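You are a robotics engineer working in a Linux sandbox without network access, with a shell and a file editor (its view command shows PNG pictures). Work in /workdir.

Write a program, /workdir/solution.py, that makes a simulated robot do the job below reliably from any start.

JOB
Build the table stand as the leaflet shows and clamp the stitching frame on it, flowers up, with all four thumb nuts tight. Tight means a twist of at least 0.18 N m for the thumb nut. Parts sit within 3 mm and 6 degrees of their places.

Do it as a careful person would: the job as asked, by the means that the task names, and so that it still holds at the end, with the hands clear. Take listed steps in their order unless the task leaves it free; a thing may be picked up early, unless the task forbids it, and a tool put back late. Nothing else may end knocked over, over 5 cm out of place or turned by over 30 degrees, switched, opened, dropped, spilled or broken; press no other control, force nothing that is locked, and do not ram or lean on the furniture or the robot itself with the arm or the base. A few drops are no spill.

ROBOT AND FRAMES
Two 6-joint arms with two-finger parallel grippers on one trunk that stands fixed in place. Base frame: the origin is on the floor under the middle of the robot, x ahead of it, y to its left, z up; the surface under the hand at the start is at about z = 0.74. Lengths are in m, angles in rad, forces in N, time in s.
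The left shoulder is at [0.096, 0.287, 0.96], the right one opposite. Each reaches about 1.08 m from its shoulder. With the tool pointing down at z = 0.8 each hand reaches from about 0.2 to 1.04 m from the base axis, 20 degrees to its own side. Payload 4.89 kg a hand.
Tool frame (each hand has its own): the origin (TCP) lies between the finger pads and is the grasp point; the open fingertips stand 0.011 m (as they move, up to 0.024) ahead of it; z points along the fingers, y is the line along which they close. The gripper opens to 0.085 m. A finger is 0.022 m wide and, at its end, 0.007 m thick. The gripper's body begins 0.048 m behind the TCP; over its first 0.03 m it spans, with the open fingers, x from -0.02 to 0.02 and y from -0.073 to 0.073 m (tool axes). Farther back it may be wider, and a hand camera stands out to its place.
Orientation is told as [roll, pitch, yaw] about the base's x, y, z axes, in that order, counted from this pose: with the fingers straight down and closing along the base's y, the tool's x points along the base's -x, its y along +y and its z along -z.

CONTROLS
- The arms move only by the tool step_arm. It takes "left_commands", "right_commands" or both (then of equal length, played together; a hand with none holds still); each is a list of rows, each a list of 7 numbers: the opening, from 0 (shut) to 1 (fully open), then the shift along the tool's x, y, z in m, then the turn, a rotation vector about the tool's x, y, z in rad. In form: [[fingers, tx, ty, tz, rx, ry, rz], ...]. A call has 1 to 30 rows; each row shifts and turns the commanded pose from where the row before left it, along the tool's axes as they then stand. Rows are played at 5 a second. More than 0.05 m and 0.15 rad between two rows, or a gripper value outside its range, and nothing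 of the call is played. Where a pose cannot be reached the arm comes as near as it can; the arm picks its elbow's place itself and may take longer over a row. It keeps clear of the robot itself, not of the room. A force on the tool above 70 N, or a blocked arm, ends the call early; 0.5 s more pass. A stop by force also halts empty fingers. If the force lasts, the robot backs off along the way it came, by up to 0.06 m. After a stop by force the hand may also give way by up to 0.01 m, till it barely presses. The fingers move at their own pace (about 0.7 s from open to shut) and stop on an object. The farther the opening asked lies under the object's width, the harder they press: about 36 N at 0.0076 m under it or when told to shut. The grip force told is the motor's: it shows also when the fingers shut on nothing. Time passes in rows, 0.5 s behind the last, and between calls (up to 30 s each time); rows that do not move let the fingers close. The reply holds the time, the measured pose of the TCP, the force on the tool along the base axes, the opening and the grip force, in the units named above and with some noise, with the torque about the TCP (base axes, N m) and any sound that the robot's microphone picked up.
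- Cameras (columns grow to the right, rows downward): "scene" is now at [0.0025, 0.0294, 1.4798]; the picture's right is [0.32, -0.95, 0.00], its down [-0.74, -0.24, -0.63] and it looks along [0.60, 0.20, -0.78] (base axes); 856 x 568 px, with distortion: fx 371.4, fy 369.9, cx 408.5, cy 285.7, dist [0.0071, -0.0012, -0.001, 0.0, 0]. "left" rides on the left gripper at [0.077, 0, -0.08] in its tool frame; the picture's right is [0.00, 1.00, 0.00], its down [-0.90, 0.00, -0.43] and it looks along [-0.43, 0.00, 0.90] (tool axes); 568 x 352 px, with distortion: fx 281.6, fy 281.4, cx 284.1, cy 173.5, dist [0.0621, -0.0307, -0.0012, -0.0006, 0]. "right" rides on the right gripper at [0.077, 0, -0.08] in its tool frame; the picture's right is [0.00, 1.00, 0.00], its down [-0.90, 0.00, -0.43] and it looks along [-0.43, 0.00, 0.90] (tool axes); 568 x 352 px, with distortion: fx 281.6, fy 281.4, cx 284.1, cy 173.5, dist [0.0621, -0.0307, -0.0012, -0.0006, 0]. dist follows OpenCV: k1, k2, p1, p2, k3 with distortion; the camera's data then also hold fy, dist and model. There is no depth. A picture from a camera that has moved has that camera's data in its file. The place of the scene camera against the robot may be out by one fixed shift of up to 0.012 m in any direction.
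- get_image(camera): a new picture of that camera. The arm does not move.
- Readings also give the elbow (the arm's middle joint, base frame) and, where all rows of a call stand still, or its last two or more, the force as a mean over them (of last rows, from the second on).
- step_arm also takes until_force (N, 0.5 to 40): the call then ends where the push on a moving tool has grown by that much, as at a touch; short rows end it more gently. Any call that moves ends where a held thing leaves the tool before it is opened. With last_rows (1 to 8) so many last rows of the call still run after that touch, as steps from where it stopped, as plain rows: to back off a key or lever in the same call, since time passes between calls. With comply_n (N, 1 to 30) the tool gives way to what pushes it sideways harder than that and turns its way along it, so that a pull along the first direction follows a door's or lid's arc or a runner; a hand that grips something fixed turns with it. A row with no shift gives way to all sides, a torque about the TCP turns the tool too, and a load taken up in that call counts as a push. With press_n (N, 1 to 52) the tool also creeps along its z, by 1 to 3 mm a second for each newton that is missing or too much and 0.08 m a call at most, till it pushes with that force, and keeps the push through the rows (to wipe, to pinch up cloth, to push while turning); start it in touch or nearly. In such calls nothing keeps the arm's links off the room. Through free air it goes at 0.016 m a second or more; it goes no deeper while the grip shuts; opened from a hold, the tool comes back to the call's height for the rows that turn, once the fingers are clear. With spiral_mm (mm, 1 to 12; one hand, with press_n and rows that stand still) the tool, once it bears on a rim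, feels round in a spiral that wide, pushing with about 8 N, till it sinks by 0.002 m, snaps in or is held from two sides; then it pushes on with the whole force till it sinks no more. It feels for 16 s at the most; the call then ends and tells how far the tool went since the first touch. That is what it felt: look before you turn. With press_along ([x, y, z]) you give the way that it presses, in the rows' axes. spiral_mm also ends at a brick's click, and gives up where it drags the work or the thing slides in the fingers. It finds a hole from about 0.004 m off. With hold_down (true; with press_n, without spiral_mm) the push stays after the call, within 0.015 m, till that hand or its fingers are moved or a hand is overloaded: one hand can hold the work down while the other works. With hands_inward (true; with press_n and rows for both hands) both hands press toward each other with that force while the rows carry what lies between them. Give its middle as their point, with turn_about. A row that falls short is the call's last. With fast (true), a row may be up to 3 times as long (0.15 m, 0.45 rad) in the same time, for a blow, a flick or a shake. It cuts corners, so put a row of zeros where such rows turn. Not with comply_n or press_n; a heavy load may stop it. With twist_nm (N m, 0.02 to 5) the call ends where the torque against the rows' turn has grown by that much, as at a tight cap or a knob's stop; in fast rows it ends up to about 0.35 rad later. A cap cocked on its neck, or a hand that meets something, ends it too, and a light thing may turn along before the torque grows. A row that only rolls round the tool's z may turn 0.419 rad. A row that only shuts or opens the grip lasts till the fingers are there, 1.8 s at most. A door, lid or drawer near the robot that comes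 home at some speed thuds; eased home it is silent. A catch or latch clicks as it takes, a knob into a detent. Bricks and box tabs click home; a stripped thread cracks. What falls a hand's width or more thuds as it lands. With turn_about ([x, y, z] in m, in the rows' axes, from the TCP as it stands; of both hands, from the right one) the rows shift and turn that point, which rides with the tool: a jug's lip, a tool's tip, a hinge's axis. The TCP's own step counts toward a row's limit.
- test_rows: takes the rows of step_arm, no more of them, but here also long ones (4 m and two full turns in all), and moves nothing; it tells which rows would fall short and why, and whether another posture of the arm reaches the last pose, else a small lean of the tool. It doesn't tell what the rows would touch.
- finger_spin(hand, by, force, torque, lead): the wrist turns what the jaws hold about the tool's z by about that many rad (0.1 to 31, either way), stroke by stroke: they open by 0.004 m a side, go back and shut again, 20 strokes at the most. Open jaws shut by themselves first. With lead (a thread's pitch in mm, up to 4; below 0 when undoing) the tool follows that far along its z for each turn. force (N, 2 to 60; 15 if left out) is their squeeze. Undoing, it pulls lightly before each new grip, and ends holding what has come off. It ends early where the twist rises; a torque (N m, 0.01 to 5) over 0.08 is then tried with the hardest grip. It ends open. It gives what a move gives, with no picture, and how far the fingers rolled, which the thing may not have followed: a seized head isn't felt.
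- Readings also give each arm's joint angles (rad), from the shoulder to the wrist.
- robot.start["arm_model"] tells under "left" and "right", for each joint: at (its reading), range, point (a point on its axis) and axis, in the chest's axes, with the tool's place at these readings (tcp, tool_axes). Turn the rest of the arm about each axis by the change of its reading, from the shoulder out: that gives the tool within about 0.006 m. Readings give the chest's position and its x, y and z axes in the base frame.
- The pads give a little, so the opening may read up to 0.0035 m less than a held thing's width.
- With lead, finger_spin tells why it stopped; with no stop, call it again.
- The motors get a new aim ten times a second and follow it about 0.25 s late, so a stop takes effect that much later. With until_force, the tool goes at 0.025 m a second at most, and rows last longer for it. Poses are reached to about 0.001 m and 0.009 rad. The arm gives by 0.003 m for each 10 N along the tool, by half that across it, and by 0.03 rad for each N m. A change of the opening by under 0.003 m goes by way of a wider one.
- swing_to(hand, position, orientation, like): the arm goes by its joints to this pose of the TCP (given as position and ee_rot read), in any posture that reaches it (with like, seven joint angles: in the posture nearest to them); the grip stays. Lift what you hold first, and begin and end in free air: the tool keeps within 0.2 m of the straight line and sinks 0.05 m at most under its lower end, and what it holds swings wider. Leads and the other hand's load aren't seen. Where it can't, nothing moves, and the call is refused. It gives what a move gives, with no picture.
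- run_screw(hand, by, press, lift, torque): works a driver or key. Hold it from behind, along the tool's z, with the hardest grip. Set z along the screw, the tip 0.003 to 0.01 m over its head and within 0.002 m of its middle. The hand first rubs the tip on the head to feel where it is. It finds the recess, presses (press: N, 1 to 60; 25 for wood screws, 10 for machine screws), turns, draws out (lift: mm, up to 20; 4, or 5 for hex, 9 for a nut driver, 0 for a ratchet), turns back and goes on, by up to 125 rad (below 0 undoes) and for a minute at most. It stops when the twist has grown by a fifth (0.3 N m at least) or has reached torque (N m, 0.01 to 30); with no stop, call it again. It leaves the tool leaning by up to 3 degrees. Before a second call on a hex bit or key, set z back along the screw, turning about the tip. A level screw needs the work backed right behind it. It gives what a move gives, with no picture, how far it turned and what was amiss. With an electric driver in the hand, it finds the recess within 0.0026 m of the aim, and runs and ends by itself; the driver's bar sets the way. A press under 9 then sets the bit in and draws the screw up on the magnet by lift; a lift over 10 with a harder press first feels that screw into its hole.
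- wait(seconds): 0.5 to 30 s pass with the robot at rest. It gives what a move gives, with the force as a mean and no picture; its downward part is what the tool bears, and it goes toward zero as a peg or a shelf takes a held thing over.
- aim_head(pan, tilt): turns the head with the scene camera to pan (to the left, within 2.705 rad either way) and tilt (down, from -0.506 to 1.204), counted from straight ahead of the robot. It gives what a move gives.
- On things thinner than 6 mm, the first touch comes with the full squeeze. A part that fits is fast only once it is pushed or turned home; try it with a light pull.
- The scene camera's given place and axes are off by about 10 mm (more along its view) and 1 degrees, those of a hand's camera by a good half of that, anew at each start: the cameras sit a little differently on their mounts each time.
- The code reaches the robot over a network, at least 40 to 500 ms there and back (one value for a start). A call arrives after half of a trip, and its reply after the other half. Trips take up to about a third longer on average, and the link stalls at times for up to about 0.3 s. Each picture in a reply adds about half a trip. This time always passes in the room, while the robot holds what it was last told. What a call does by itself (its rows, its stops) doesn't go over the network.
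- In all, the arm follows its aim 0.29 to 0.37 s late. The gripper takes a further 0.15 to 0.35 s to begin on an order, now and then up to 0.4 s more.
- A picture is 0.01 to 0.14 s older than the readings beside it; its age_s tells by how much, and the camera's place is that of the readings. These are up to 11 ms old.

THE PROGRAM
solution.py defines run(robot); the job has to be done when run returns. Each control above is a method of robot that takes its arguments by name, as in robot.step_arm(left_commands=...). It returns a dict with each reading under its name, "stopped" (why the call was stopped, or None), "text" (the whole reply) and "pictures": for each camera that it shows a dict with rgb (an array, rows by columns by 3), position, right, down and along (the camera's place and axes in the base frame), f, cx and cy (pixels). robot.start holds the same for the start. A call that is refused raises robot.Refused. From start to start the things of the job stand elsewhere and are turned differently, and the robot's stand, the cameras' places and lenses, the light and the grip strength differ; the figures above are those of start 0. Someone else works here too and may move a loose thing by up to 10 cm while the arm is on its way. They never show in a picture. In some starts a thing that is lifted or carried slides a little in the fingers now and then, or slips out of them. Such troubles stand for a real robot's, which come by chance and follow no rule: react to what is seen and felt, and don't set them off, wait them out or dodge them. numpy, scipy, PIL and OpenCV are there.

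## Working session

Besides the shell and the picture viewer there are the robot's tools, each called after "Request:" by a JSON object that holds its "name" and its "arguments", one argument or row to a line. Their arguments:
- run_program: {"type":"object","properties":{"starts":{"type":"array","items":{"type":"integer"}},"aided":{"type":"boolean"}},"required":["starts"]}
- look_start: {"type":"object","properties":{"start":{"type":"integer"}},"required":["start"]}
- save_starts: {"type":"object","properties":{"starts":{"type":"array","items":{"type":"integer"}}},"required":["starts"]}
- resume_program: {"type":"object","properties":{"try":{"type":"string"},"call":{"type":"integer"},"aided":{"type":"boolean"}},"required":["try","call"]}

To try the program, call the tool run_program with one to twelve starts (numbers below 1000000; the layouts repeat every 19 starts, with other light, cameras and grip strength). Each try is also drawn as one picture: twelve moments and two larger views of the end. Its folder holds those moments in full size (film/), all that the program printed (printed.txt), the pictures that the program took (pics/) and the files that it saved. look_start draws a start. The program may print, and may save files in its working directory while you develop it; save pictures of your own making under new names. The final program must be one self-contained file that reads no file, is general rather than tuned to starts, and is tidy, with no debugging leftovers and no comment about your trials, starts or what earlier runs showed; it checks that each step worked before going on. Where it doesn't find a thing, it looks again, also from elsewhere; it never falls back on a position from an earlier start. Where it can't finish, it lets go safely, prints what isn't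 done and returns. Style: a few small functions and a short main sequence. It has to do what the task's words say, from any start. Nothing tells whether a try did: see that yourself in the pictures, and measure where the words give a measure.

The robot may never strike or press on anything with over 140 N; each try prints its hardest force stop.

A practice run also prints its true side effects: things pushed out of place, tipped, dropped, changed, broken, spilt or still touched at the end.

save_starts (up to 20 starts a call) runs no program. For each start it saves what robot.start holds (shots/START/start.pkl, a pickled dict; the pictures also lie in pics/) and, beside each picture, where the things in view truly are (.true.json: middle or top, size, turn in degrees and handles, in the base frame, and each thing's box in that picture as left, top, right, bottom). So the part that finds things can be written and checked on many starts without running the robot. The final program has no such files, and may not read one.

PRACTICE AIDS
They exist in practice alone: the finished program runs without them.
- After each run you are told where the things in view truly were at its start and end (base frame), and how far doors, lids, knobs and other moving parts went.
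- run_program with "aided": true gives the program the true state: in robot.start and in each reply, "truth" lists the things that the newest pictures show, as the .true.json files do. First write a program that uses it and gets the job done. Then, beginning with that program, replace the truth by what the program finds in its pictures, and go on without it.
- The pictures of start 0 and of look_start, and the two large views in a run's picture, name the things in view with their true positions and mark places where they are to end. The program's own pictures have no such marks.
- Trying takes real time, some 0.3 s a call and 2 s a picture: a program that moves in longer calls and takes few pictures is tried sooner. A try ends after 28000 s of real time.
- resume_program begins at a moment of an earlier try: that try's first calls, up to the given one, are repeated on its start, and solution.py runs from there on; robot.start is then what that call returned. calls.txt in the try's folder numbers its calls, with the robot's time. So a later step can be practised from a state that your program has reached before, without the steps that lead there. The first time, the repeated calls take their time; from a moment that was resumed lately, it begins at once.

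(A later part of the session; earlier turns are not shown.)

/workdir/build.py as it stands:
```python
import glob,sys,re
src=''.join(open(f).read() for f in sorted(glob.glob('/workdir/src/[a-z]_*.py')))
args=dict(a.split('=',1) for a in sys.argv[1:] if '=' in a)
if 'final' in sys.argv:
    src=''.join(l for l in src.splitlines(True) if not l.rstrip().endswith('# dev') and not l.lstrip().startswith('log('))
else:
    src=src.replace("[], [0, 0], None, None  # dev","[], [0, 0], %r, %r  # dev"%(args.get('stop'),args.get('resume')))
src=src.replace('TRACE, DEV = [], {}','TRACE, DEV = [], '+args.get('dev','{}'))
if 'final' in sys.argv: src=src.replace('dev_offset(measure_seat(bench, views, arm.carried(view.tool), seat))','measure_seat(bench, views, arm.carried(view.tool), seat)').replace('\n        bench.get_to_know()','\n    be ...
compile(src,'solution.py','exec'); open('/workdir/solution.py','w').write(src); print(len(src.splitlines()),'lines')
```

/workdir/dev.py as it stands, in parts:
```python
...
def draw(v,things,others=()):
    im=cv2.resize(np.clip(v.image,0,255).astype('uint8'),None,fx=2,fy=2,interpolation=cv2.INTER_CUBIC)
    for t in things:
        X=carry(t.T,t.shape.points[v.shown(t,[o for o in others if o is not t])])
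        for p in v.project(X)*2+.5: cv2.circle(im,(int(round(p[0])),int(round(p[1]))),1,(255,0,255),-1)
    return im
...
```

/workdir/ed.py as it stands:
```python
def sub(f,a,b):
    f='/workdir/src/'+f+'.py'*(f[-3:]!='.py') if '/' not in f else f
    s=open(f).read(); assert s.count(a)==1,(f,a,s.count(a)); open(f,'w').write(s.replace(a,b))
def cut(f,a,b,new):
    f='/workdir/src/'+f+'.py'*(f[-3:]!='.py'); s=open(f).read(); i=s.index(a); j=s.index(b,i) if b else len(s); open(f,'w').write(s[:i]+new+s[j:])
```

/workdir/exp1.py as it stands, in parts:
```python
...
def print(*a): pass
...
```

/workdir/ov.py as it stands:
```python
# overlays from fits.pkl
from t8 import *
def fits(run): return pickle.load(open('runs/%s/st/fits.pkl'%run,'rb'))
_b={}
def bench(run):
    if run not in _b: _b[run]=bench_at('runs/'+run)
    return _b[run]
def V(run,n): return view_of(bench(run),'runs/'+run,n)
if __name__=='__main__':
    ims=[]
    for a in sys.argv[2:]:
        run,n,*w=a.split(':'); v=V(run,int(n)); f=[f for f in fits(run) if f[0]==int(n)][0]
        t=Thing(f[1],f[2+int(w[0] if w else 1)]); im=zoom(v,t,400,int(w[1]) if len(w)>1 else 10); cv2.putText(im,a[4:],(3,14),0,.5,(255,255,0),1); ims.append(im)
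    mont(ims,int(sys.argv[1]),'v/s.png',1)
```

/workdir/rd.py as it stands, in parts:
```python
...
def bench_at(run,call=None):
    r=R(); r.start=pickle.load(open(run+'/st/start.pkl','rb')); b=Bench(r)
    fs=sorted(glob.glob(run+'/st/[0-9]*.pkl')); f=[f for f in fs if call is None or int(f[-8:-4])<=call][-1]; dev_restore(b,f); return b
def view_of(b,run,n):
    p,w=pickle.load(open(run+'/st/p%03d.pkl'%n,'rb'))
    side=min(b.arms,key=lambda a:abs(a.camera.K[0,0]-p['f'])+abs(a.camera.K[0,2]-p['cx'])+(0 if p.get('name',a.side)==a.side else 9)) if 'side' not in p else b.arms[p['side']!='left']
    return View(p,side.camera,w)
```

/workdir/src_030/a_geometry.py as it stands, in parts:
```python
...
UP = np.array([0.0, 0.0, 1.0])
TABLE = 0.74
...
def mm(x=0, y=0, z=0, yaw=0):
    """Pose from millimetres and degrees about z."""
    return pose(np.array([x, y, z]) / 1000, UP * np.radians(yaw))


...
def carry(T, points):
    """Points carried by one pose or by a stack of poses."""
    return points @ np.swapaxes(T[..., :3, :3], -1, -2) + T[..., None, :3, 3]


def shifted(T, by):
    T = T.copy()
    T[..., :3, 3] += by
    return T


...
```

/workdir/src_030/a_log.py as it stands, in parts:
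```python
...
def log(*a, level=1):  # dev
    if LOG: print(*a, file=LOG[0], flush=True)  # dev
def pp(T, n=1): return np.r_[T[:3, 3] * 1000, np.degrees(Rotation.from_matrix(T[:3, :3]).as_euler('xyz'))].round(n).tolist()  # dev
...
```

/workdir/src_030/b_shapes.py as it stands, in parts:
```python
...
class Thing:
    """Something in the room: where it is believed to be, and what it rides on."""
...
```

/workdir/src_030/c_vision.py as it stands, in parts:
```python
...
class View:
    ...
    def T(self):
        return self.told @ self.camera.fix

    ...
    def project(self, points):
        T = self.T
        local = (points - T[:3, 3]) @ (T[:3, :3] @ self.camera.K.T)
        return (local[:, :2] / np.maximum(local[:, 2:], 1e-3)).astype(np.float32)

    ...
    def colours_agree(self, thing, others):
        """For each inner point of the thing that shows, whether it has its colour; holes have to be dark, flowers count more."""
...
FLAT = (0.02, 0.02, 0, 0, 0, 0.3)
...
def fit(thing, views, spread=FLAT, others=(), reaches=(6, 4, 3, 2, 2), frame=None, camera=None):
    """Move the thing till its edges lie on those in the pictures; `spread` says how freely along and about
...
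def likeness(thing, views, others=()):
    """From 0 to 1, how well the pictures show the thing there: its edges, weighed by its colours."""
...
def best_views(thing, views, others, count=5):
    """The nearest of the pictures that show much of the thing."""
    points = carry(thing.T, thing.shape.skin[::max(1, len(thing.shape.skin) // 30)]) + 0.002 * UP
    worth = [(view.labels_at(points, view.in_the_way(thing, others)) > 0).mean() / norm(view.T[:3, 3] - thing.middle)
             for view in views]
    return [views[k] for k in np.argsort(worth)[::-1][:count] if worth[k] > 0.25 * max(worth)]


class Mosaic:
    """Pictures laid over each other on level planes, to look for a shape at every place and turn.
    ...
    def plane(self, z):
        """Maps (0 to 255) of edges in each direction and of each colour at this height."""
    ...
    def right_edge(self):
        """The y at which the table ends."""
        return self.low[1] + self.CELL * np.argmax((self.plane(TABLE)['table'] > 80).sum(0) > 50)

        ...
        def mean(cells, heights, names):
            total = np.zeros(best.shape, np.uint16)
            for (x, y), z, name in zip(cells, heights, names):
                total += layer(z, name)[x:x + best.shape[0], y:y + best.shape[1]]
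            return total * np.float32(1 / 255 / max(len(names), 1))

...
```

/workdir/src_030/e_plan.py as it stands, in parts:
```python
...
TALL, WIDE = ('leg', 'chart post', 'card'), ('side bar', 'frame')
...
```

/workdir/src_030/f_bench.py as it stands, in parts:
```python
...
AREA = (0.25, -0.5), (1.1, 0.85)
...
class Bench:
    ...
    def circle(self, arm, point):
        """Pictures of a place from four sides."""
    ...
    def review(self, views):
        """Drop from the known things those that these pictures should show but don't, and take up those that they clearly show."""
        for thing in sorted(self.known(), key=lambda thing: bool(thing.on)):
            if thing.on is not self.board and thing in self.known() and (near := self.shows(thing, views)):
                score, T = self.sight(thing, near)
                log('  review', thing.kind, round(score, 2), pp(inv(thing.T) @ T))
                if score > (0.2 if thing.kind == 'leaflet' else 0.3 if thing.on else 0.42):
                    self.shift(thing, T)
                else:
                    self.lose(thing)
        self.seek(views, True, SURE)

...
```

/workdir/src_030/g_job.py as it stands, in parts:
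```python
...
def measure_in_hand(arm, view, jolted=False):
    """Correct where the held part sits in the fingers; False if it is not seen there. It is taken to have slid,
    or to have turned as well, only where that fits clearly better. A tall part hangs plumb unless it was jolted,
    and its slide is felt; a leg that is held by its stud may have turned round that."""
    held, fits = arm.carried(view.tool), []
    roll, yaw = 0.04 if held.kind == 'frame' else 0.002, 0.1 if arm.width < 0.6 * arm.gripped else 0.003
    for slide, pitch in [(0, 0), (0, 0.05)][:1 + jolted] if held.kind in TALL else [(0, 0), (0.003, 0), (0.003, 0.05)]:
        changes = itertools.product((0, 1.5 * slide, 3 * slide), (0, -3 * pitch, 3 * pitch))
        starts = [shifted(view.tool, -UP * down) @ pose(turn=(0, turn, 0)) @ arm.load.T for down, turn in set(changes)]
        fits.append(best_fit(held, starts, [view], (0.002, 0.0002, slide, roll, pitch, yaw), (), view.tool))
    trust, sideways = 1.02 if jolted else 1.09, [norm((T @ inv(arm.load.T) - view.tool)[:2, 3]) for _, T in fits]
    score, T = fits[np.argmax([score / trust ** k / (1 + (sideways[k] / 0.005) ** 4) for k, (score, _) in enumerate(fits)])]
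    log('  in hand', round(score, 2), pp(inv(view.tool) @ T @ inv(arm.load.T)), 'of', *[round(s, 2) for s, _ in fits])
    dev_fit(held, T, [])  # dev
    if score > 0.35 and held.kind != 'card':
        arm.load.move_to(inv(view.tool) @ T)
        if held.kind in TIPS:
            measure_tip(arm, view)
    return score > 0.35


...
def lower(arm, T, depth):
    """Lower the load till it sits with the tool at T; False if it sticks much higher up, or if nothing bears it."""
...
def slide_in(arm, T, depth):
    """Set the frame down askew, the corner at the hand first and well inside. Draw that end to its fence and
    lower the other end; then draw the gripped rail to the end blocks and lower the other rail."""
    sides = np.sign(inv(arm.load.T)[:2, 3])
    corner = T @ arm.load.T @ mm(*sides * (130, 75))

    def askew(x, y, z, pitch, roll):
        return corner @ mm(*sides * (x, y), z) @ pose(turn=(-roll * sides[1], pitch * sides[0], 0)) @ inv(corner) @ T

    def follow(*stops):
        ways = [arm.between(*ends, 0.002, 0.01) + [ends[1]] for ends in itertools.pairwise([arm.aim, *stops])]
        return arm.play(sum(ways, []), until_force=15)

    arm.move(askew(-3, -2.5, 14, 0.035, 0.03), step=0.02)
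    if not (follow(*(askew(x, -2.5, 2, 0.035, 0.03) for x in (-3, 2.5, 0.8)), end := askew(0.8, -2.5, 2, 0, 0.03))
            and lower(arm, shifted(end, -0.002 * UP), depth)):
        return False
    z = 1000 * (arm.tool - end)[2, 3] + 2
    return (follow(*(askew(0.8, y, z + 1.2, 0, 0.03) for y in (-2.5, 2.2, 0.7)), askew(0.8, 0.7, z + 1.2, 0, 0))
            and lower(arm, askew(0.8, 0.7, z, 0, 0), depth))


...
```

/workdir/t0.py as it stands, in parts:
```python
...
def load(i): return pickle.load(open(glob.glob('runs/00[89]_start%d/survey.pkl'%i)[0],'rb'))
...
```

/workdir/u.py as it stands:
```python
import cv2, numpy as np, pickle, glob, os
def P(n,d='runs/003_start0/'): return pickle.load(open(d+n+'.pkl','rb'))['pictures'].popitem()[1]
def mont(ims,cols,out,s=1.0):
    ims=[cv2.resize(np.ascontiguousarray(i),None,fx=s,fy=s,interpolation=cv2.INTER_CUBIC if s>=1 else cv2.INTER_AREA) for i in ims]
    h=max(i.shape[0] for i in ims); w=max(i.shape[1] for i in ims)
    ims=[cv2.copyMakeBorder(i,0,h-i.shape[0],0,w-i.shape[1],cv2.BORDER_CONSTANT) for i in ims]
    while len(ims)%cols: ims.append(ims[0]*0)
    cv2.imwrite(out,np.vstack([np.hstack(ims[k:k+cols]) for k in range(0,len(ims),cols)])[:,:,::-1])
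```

```bash
cd /workdir && export OMP_NUM_THREADS=1 OPENBLAS_NUM_THREADS=1 && python - <<'E'
from ed import *
sub('f_bench',"0.3 if thing.on else 0.42","0.3 if thing.on or thing is self.board else 0.42")
sub('g_job','''    or to have turned as well, only where that fits clearly better. A tall part hangs plumb unless it was jolted,
    and its slide is felt; a leg that is held by its stud may have turned round that."""''','''    or to have turned as well, only where that fits clearly better. The slide of the frame or of a tall part is felt.
    A tall part hangs plumb unless it was jolted; a leg that is held by its stud may have turned round that."""''')
sub('g_job',"""    for slide, pitch in [(0, 0), (0, 0.05)][:1 + jolted] if held.kind in TALL else [(0, 0), (0.003, 0), (0.003, 0.05)]:
""","""    felt, may_turn = held.kind in (*TALL, 'frame'), jolted or held.kind not in TALL
    for slide, pitch in [(0, 0), (0, 0.05)][:1 + may_turn] if felt else [(0, 0), (0.003, 0), (0.003, 0.05)]:
""")
sub('g_job',"and lower(arm, shifted(end, -0.002 * UP), depth)):","and lower(arm, shifted(end, -0.002 * UP), 2 * depth)):")
E
python build.py && cat dev.py | head -30; python t36.py 030_start714 300 55 58 629 135 frame 2>&1 | cut -c1-400 | tail; ls runs/030_start714/st/*.pkl | grep -v '/p' | tr '\n' ' '
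```

```text
1838 lines
import glob,pickle,json,time,sys,os
for f in sorted(glob.glob('/workdir/src/[a-%s]_*.py'%os.environ.get('UPTO','z'))): exec(compile(open(f).read(),f,'exec'))
from u import mont
np.set_printoptions(precision=2,suppress=True,linewidth=200)
def load(i): return pickle.load(open(glob.glob('/workdir/runs/00[89]_start%d/survey.pkl'%i)[0],'rb'))
def truth(i):
    out={}
    for f in glob.glob('/workdir/shots/%d/pics/*.true.json'%i):
        for t in json.load(open(f))['things']: out[t['name'],tuple(t['centre'])]=t
    return list(out.values())
def draw(v,things,others=()):
    im=cv2.resize(np.clip(v.image,0,255).astype('uint8'),None,fx=2,fy=2,interpolation=cv2.INTER_CUBIC)
    for t in things:
        X=carry(t.T,t.shape.points[v.shown(t,[o for o in others if o is not t])])
        for p in v.project(X)*2+.5: cv2.circle(im,(int(round(p[0])),int(round(p[1]))),1,(255,0,255),-1)
    return im
def crop(v,t,others=(),size=280,pad=12):
    im=draw(v,[t],others); uv=v.project(carry(t.T,t.shape.corners))*2; c=(uv.min(0)+uv.max(0))/2; r=min(np.ptp(uv,axis=0).max()/2+pad*2,600)
    return cv2.warpAffine(im,np.array([[size/2/r,0,size/2-c[0]*size/2/r],[0,size/2/r,size/2-c[1]*size/2/r]]),(size,size),flags=cv2.INTER_LINEAR)
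lost ['frame']
  recall frame board 0.78 [4.7, -1.5, 3.6, -0.2, -1.8, -0.2]
lost [] 1
lost [] 1 [('board', [584.0, 202.0, 740.0, 0.0, 0.0, -0.0], array([584., 202., 751.])), ('leg', [699.0, 105.0, 747.0, 0.0, 0.0, 180.0], array([699., 105., 821.])), ('frame', [589.0, 201.0, 868.0, -0.0, -2.0, -0.0], array([589., 201., 875.])), ('side bar', [704.0, 202.0, 852.0, 0.0, 0.0, -0.0], array([704., 202., 862.]))]
==== call 714 cpu 1 real 1797952126
maxrss 154
runs/030_start714/st/0042.pkl runs/030_start714/st/0061.pkl runs/030_start714/st/0079.pkl runs/030_start714/st/0100.pkl runs/030_start714/st/0116.pkl runs/030_start714/st/0134.pkl runs/030_start714/st/0148.pkl runs/030_start714/st/fits.pkl runs/030_start714/st/start.pkl runs/030_start714/st/trace.pkl 
```

```bash
cd /workdir && grep -v 'mount \[\|miss\|review\|travel\| pic \|====\|recall' runs/030_start707/log.txt | cut -c1-220 | sed -n '1,400p' | grep -n -B25 -A25 'no side bar' | cut -c1-220
```

```text
53-  placed leg 0.86 [-0.1, 0.2, 0.0, 0.0, 0.0, -0.0] of 0.86 0.86
54-leg [-115.0, -97.0, 7.0, 0.0, 0.0, 0.0] True 0.19 left [633.9, -219.7, 744.2, 0.0, 0.0, 85.0] [9.7, 0.0, 103.4, -174.0, 0.0, 90.0] 0.042 
55-  seen 0.79 [-0.0, 0.4, 0.0, 0.0, 0.0, -0.0]
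56-  gripped 23.9 of 24.0 [0.5 0.7 0.8] 197.6 28.1
57-  stand 0.89 [156] [0.07, 0.28, 0.0, 0.0, 0.0, -0.1]
58-  in hand 0.72 [-0.7, -0.2, 0.0, 0.1, 0.0, -0.1] of 0.72
59-  tip 0.6 66 [-0.16 -0.15  0.01]
60-  seat 0.87 [190] [-0.04, -0.01, 0.0, 0.0, 0.0, -0.01]
61-   stopped stopped in row 20 (left hand): the force on the tool changed by as much as was asked; the commanded  [-0.3  0.   0.7] [492.0, 326.5, 866.1, 179.5, 5.6, -91.0] 0.0239
62-    slide -0.6 [-0.3  0.5  1. ] True 209.8
63-    peck 0 [-0.33, 0.91, 10.31, 0.03, -0.1, -0.05] F [0.8 0.2 0.4] M [ 0.12 -0.06 -0.02] 213.9
64-    lower [0.33, 0.14, 0.31, 0.03, -0.04, -0.05] [-1.4  1.7  6. ] [0.13 0.09 0.02] 215.9 False
65-    borne True 0.3146068906717536
66-  placed leg 0.86 [-0.0, -0.1, 0.0, 0.0, 0.0, 0.1] of 0.86 0.87
67-side bar [120.0, 0.0, 112.0, 0.0, 0.0, 0.0] True 0.28 left [814.7, 546.8, 739.2, 0.0, 0.0, 178.2] [-15.0, -0.0, 25.8, 180.0, 0.0, -90.0] 0.057 
68-  seen 0.88 [0.5, 0.3, 0.0, 0.0, 0.0, -0.0]
69-  gripped 38.9 of 39.0 [ 0.5 -0.7  0.2] 234.8 27.7
70-  stand 0.86 [178] [-0.42, -0.23, 0.0, 0.0, 0.0, 0.07]
71-  in hand 0.77 [0.1, -0.1, -0.0, -0.0, 0.0, 0.1] of 0.77 0.78 0.79
72-  seat 0.0 [0] [0.0, 0.0, -0.0, 0.0, 0.0, 0.0]
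73-    peck 0 [-0.14, -0.19, 37.3, -0.22, -0.17, -0.04] F [ 0.4 -0.9 -0.9] M [-0.02  0.    0.01] 245.0
74-    lower [-0.32, -0.69, -0.0, 0.01, -0.06, -0.04] [1.4 1.7 4. ] [0.09 0.09 0.01] 248.9 False
75-    borne True -0.00047582542272994743
76-  placed side bar 0.82 [1.2, -0.6, 0.0, 0.0, 0.0, -0.1] of 0.82 0.83
77-nudge left [637.6, 509.7, 739.2, 0.0, 0.0, -0.7] [612.6, 495.8, 769.0, -180.0, -25.8, -178.5] [39.99  1.02  0.  ]
78:SETBACK no side bar can be taken
79-  search frame 3 5 []
80-  search side bar 20 2 [(0.87, [675.0, 511.0, 739.0, 0.0, 0.0, 4.0]), (0.36, [626.0, 336.0, 779.0, 180.0, -6.0, 89.0])]
81-  search leaflet 1 3 [(0.44, [957.0, 160.0, 739.0, 0.0, 0.0, -85.0])]
82-  search frame 3 2 [(0.84, [514.0, 521.0, 739.0, 0.0, 0.0, -90.0])]
83-side bar [-120.0, 0.0, 112.0, 0.0, 0.0, 180.0] True 0.28 left [675.3, 511.1, 739.2, 0.0, 0.0, 3.7] [-15.0, 0.0, 25.8, 180.0, 0.0, 90.0] 0.057 
84-  seen 0.91 [-0.3, -0.0, 0.0, 0.0, 0.0, -0.0]
85-  gripped 38.7 of 39.0 [ 0.1 -0.6 -0.9] 343.5 27.9
86-  stand 0.86 [201] [0.01, -0.03, 0.0, 0.0, 0.0, -0.08]
87-  in hand 0.73 [0.0, -0.3, 0.0, 0.0, -0.0, 0.0] of 0.73 0.76 0.75
88-  seat 0.0 [0] [-0.0, -0.0, -0.0, 0.0, 0.0, -0.0]
89-    peck 0 [-0.64, 0.8, 37.8, -0.24, 0.0, -0.08] F [-0.4 -0.3 -0.5] M [ 0.03  0.05 -0.03] 353.4
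90-    lower [0.15, 0.65, -0.0, -0.24, -0.11, -0.08] [-0.7 -0.1  1.6] [-0.02 -0.17  0.  ] 357.4 False
91-   stopped stopped in row 2 (left hand): the force on the tool changed by as much as was asked; the commanded p [0.6 0.1 0.2] [580.8, 332.8, 876.6, -179.9, 0.1, 178.9] 0.0387
92-    borne True -5.954093684756856e-05
93-  placed side bar 0.84 [0.6, 0.0, 0.0, 0.0, 0.0, -0.0] of 0.84 0.85
94-frame [0.0, 0.0, 124.0, 0.0, 0.0, 0.0] True 0.14 left [513.6, 520.9, 739.2, 0.0, 0.0, -90.0] [-40.0, 67.0, 29.4, 180.0, 0.0, 180.0] 0.034 
95-  seen 0.83 [0.1, -0.4, 0.0, 0.0, 0.0, -0.0]
96-  gripped 15.9 of 16.0 [-0.2  0.  -0.1] 371.4 27.3
97-  stand 0.84 [185] [-0.31, -0.13, 0.0, 0.0, 0.0, 0.09]
98-  in hand 0.74 [-0.3, 0.0, 2.9, -0.0, 0.0, 0.1] of 0.68 0.74 0.74
99-  seat 0.66 [32] [-0.65, -0.52, -0.0, 0.0, 0.0, -0.0]
100-    lower [-0.85, -1.48, -1.0, -0.05, 0.11, -0.23] [-0.3 -0.1 -0.4] [-0.01  0.08  0.  ] 384.9 False
101-   stopped stopped in row 4 (left hand): the force on the tool changed by as much as was asked; the commanded p [ 0.1 -0.9  0.5] [526.9, 254.5, 892.6, 178.4, -0.1, 88.9] 0.0159
102-    borne True -2.8028980309042772
103-    lower [0.49, 0.19, 0.03, -0.0, -0.23, 0.06] [-1.  -0.4  3.4] [-0.09  0.07 -0.05] 391.2 False
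```

```bash
cd /workdir && export OMP_NUM_THREADS=1 OPENBLAS_NUM_THREADS=1 && grep -n '====\|^nudge' runs/030_start707/log.txt | head -14; head -30 runs/030_start707/log.txt | cut -c1-100 | grep -v 'pic\|miss\|mount\|travel'; grep 'search' runs/030_start707/log.txt | head -16 | cut -c1-300
```

```text
99:==== call 42 cpu 11 real 97
130:==== call 59 cpu 11 real 159
159:==== call 75 cpu 12 real 204
188:==== call 91 cpu 12 real 249
217:==== call 107 cpu 12 real 291
242:==== call 121 cpu 13 real 331
243:nudge left [637.6, 509.7, 739.2, 0.0, 0.0, -0.7] [612.6, 495.8, 769.0, -180.0, -25.8, -178.5] [39.99  1.02  0.  ]
340:==== call 162 cpu 29 real 432
366:==== call 176 cpu 29 real 469
531:==== call 274 cpu 31 real 703
  board [(0.76, [595.1, 213.5, 740.0, 0.0, 0.0, 89.1]), (0.21, [577.5, 514.9, 740.0, 0.0, 0.0, 89.5]
  search leaflet 1 11 []
  search leg rack 1 2 [(0.78, [643.0, -120.0, 739.0, 0.0, 0.0, 85.0]), (0.31, [734.0, -95.0, 739.0, 0.0, 0.0, -87.0])]
  search post rack 1 2 [(0.83, [731.0, -96.0, 739.0, 0.0, 0.0, -87.0])]
  search frame 1 11 []
  search side bar 1 3 [(0.91, [815.0, 547.0, 739.0, 0.0, 0.0, 178.0]), (0.85, [638.0, 510.0, 739.0, 0.0, 0.0, -1.0])]
  search dish 1 2 [(np.float64(0.8), [514.0, 9.0, 739.0, 0.0, 0.0, 171.0])]
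  search pincushion 6 2 [(0.91, [480.0, -71.0, 739.0, 0.0, 0.0, 4.0])]
  search holder 1 2 [(0.84, [566.0, -160.0, 739.0, 0.0, 0.0, -90.0]), (0.46, [1045.0, -308.0, 739.0, 0.0, 0.0, 90.0])]
  search toe clamp 1 5 [(0.82, [492.0, -161.0, 739.0, 0.0, 0.0, -109.0]), (0.8, [415.0, 11.0, 739.0, 0.0, 0.0, -104.0]), (0.8, [818.0, -109.0, 739.0, 0.0, 0.0, -155.0]), (0.73, [415.0, -99.0, 739.0, 0.0, 0.0, -108.0]), (0.36, [847.0, 20.0, 739.0, 0.0, 0.0, 6.0])]
  search thumb nut 1 5 [(0.81, [410.0, 230.0, 739.0, 0.0, 0.0, -11.0]), (0.8, [392.0, 172.0, 739.0, 0.0, 0.0, 5.0]), (0.75, [443.0, -226.0, 739.0, 0.0, 0.0, 0.0]), (0.74, [554.0, -224.0, 739.0, 0.0, 0.0, -1.0])]
  search frame 2 6 []
  search frame 3 5 []
  search side bar 20 2 [(0.87, [675.0, 511.0, 739.0, 0.0, 0.0, 4.0]), (0.36, [626.0, 336.0, 779.0, 180.0, -6.0, 89.0])]
  search leaflet 1 3 [(0.44, [957.0, 160.0, 739.0, 0.0, 0.0, -85.0])]
  search frame 3 2 [(0.84, [514.0, 521.0, 739.0, 0.0, 0.0, -90.0])]
```

```bash
cd /workdir && export OMP_NUM_THREADS=1 OPENBLAS_NUM_THREADS=1 && cat > t50.py <<'E'
from ov import *
import dev
run='runs/'+sys.argv[1]
b=bench_at(run,int(sys.argv[2]))
print(b.arm.surroundings[0].T[:3,3], [a.camera.tints[0] for a in b.arms], [np.median(a.camera.tints,0) for a in b.arms])
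views=[view_of(b,run,n) for n in range(1,21)]
m=Mosaic(views,*AREA); P=m.plane(TABLE)
ims=[cv2.cvtColor(P[k][::-1,::-1].copy(),cv2.COLOR_GRAY2RGB) for k in ('table','wood','white','clear')]
ims2=[np.clip(v.image,0,255).astype('uint8') for v in views[:6]]
mont(ims,2,'v/s.png',1); mont(ims2,3,'v/s2.png',1)
print(m.right_edge(), [t.kind for t in b.lost])
E
python t50.py 030_start707 121; for f in runs/0[23]*_start*/log.txt; do grep -H -m1 'search frame 1 ' $f | grep '\[\]$'; done
```

```text
[ 0.7  -0.27  0.74] [array([-0.05, -0.14], dtype=float32), array([-0.03, -0.17], dtype=float32)] [array([-0.05, -0.14], dtype=float32), array([-0.04, -0.17], dtype=float32)]
-0.27 ['frame']
runs/026_start305/log.txt:  search frame 1 11 []
runs/030_start707/log.txt:  search frame 1 11 []
```

View /workdir/v/s.png

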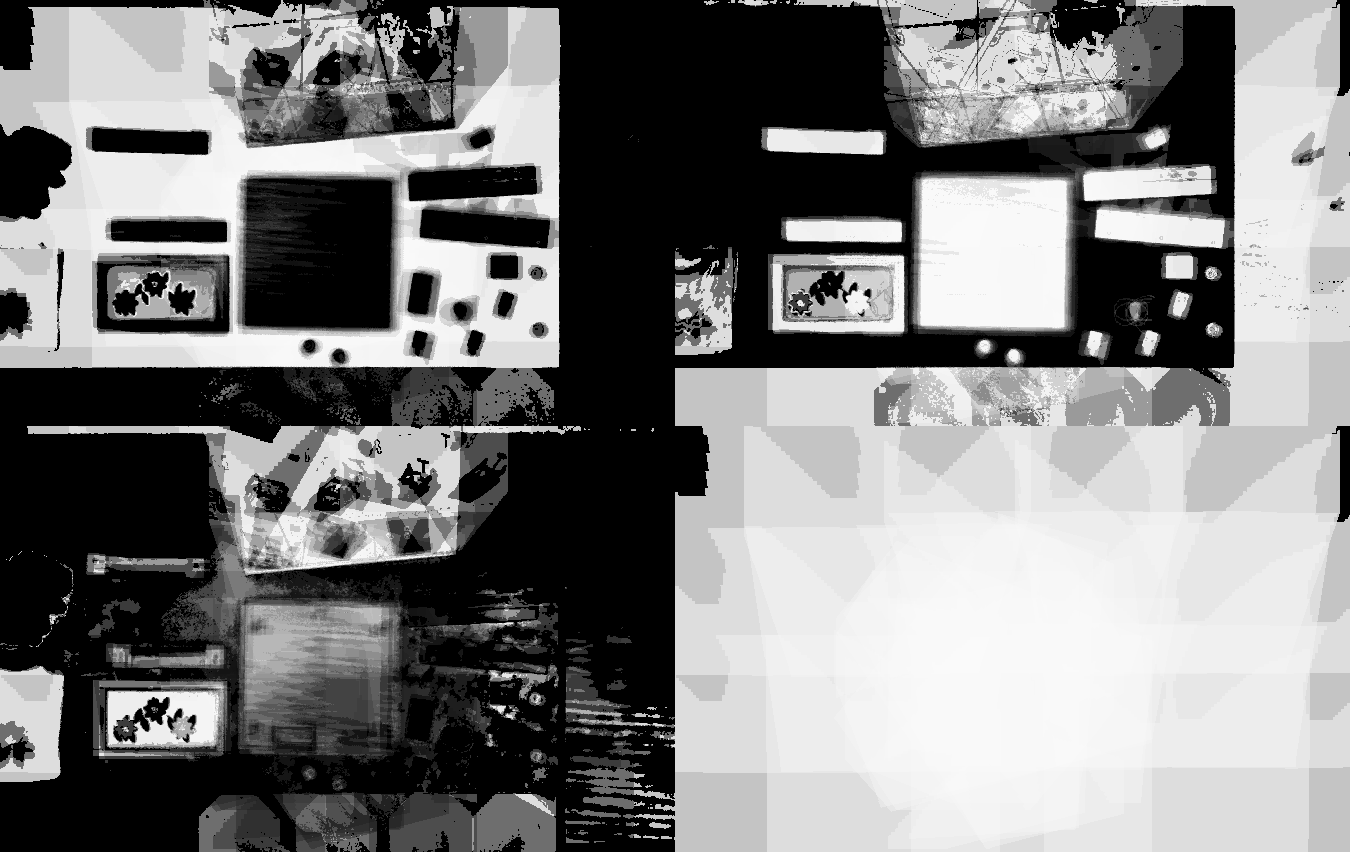

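View /workdir/v/s2.png

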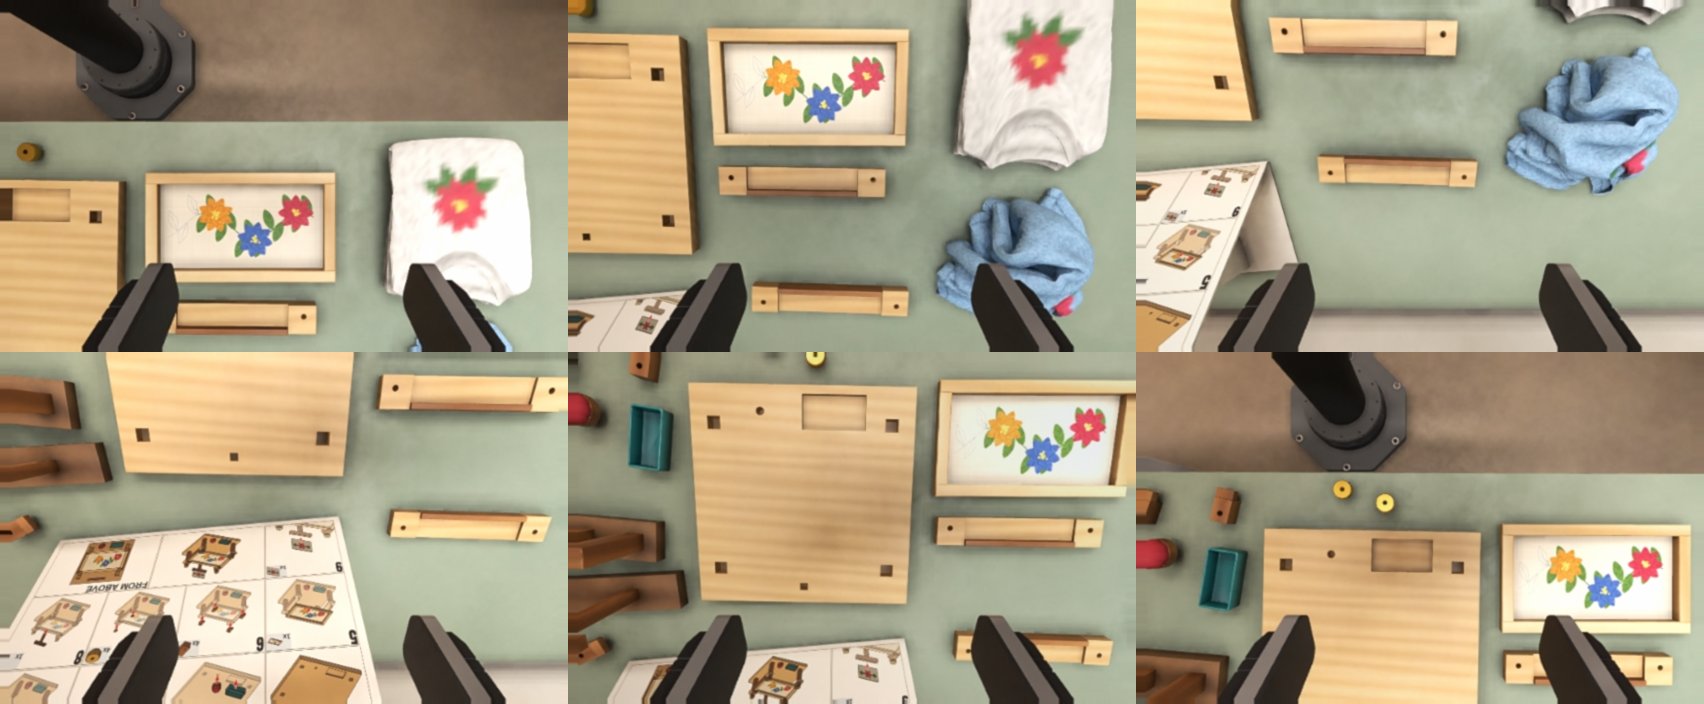

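```bash
cd /workdir && export OMP_NUM_THREADS=1 OPENBLAS_NUM_THREADS=1 && cat > t51.py <<'E'
from ov import *
for run in sorted(glob.glob('runs/0[12]*_start*')+glob.glob('runs/03*_start*')):
    try:
        l=[x for x in open(run+'/log.txt') if 'search leaflet' in x][0]
        f=sorted(glob.glob(run+'/st/[0-9]*.pkl'))[0]; th=pickle.load(open(f,'rb'))[0]
        print(int(run.split('start')[1])%19, run[5:], pp(th[1][0],0), th[1][2], l.split('leaflet')[1].strip()[:110].replace('.0,',','), len(glob.glob(run+'/st/p0[012]*.pkl')))
    except Exception as e: pass
E
python t51.py | sort -n -s -k1,1 | awk '{print}' | cut -c1-170 > v/leaf.txt; wc -l v/leaf.txt; grep -v '(0\.[4-9]' v/leaf.txt; grep '^4 \|^1 ' v/leaf.txt; grep -o '\[(0\.[0-9]*' v/leaf.txt | sort | uniq -c | tr '\n' ' '
```

```text
127 v/leaf.txt
1 026_start305 [436.0, 554.0, 740.0, 0.0, 0.0, 91.0] False 1 2 [(0.37, [436, 554, 740, 0, 0, 91.0])] 29
2 027_start401 [1183.0, 531.0, 739.0, 0.0, 0.0, -90.0] False 1 2 [(0.39, [1183, 531, 739, 0, 0, -90.0])] 29
4 018_start42 [956.0, 151.0, 739.0, 0.0, 0.0, -85.0] False 11 [(0.36, [956, 151, 739, 0, 0, -85.0])] 29
4 030_start707 [455.0, 619.0, 739.0, 0.0, 0.0, 90.0] False 1 11 [] 29
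7 013_start26 [973.0, 292.0, 739.0, 0.0, 0.0, -79.0] False 2 [(0.37, [973, 292, 739, 0, 0, -79.0])] 29
7 027_start406 [972.0, 292.0, 739.0, 0.0, 0.0, -79.0] False 1 11 [(0.35, [973, 292, 739, 0, 0, -79.0])] 29
7 028_start501 [973.0, 291.0, 739.0, 0.0, 0.0, -79.0] False 1 2 [(0.39, [973, 291, 739, 0, 0, -79.0])] 29
11 023_start106 [900.0, 233.0, 739.0, 0.0, 0.0, -86.0] False 2 [(0.39, [900, 233, 739, 0, 0, -86.0]), (0.33, [1184, 578, 739, 0, 0, -89.0])] 29
16 024_start206 [989.0, 187.0, 739.0, 0.0, 0.0, -90.0] False 1 2 [(0.38, [989, 187, 739, 0, 0, -90.0])] 29
1 013_start1 [926.0, 70.0, 738.0, 0.0, 0.0, -85.0] False 2 [(0.42, [926, 70, 738, 0, 0, -85.0])] 29
1 018_start39 [924.0, 70.0, 739.0, 0.0, 0.0, -85.0] False 2 [(0.47, [924, 70, 739, 0, 0, -85.0])] 29
1 020_start39 [924.0, 70.0, 739.0, 0.0, 0.0, -85.0] False 2 [(0.49, [924, 70, 739, 0, 0, -85.0])] 29
1 024_start210 [927.0, 70.0, 739.0, 0.0, 0.0, -85.0] False 1 6 [(0.41, [927, 70, 739, 0, 0, -85.0]), (0.36, [437, 557, 739, 0, 0, 91.0])] 25
1 026_start305 [436.0, 554.0, 740.0, 0.0, 0.0, 91.0] False 1 2 [(0.37, [436, 554, 740, 0, 0, 91.0])] 29
1 029_start609 [926.0, 70.0, 739.0, 0.0, 0.0, -85.0] False 1 2 [(0.44, [926, 70, 739, 0, 0, -85.0])] 29
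4 013_start23 [956.0, 160.0, 739.0, 0.0, 0.0, -85.0] False 2 [(0.46, [956, 160, 739, 0, 0, -85.0])] 29
4 018_start42 [956.0, 151.0, 739.0, 0.0, 0.0, -85.0] False 11 [(0.36, [956, 151, 739, 0, 0, -85.0])] 29
4 027_start403 [956.0, 159.0, 739.0, 0.0, 0.0, -85.0] False 1 2 [(0.41, [956, 159, 739, 0, 0, -85.0]), (0.35, [456, 603, 739, 0, 0, 90.0])] 29
4 029_start612 [956.0, 159.0, 740.0, 0.0, 0.0, -85.0] False 1 2 [(0.46, [956, 159, 740, 0, 0, -85.0])] 29
4 030_start707 [455.0, 619.0, 739.0, 0.0, 0.0, 90.0] False 1 11 [] 29
      1 [(0.35       1 [(0.36       2 [(0.37       1 [(0.38       3 [(0.39      10 [(0.4      11 [(0.41       4 [(0.42       7 [(0.43       9 [(0.44       9 [(0.45      13 [(0.46       8 [(0.47      16 [(0.48       5 [(0.49       2 [(0.5       8 [(0.51       6 [(0.52       2 [(0.54       1 [(0.55       4 [(0.56       1 [(0.59       1 [(0.61       1 [(0.64 
```

```bash
cd /workdir && export OMP_NUM_THREADS=1 OPENBLAS_NUM_THREADS=1 && cat ov.py; cat > t52.py <<'E'
from ov import *
ims=[]
for run,T in (('030_start707',mm(956,159,739,-85)),('026_start305',mm(926,70,739,-85)),('027_start406',mm(972,292,739,-79))):
    b=bench_at('runs/'+run,45); views=[view_of(b,'runs/'+run,n) for n in range(1,21)]
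    t=Thing('leaflet',T); near=best_views(t,views,[b.board],5); fit(t,near,FLAT,[b.board]); print(pp(t.T),likeness(t,near,[b.board]),[views.index(v) for v in near],[round(likeness(t,[v]),2) for v in near],[v.colours_agree(t,[]).mean().round(2) for v in near])
    for v in near[:4]:
        im=draw(v,[t])
        for p in v.project(carry(t.T,t.shape.inner))*2: cv2.circle(im,(int(p[0]),int(p[1])),5,(0,0,255),-1)
        ims.append(cv2.resize(im,None,fx=.42,fy=.42,interpolation=cv2.INTER_AREA))
mont(ims,4,'v/s.png',1)
E
python t52.py
```

```text
# overlays from fits.pkl
from t8 import *
def fits(run): return pickle.load(open('runs/%s/st/fits.pkl'%run,'rb'))
_b={}
def bench(run):
    if run not in _b: _b[run]=bench_at('runs/'+run)
    return _b[run]
def V(run,n): return view_of(bench(run),'runs/'+run,n)
if __name__=='__main__':
    ims=[]
    for a in sys.argv[2:]:
        run,n,*w=a.split(':'); v=V(run,int(n)); f=[f for f in fits(run) if f[0]==int(n)][0]
        t=Thing(f[1],f[2+int(w[0] if w else 1)]); im=zoom(v,t,400,int(w[1]) if len(w)>1 else 10); cv2.putText(im,a[4:],(3,14),0,.5,(255,255,0),1); ims.append(im)
    mont(ims,int(sys.argv[1]),'v/s.png',1)
[956.1, 159.9, 739.0, 0.0, 0.0, -84.7] 0.44764707590404307 [3, 13, 4, 17, 7] [0.41, 0.48, 0.38, 0.44, 0.39] [np.float64(0.4), np.float64(0.5), np.float64(0.4), np.float64(0.5), np.float64(0.5)]
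[925.9, 70.3, 739.0, 0.0, 0.0, -85.2] 0.38443724811077123 [13, 3, 17, 12, 14] [0.37, 0.42, 0.27, 0.38, 0.3] [np.float64(0.4), np.float64(0.5), np.float64(0.4), np.float64(0.38), np.float64(0.5)]Traceback (most recent call last):
  File "/workdir/t52.py", line 4, in <module>
    b=bench_at('runs/'+run,45); views=[view_of(b,'runs/'+run,n) for n in range(1,21)]
  File "/workdir/rd.py", line 6, in bench_at
    fs=sorted(glob.glob(run+'/st/[0-9]*.pkl')); f=[f for f in fs if call is None or int(f[-8:-4])<=call][-1]; dev_restore(b,f); return b
                                                  ~~~~~~~~~~~~~~~~~~~~~~~~~~~~~~~~~~~~~~~~~~~~~~~~~~~~~~^^^^
IndexError: list index out of range
```

```bash
cd /workdir && export OMP_NUM_THREADS=1 OPENBLAS_NUM_THREADS=1 && sed -i "s/bench_at('runs\/'+run,45)/bench_at('runs\/'+run,int(sorted(glob.glob('runs\/'+run+'\/st\/[0-9]*.pkl'))[0][-8:-4]))/" t52.py && python t52.py
```

```text
[956.1, 159.9, 739.0, 0.0, 0.0, -84.7] 0.44764707590404307 [3, 13, 4, 17, 7] [0.41, 0.48, 0.38, 0.44, 0.39] [np.float64(0.4), np.float64(0.5), np.float64(0.4), np.float64(0.5), np.float64(0.5)]
[925.9, 70.3, 739.0, 0.0, 0.0, -85.2] 0.38443724811077123 [13, 3, 17, 12, 14] [0.37, 0.42, 0.27, 0.38, 0.3] [np.float64(0.4), np.float64(0.5), np.float64(0.4), np.float64(0.38), np.float64(0.5)]
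[972.5, 291.8, 739.0, 0.0, 0.0, -79.0] 0.36103277206420903 [3, 2, 13, 7, 17] [0.36, 0.39, 0.51, 0.15, 0.22] [np.float64(0.33), np.float64(0.67), np.float64(0.67), np.float64(0.33), np.float64(0.67)]
```

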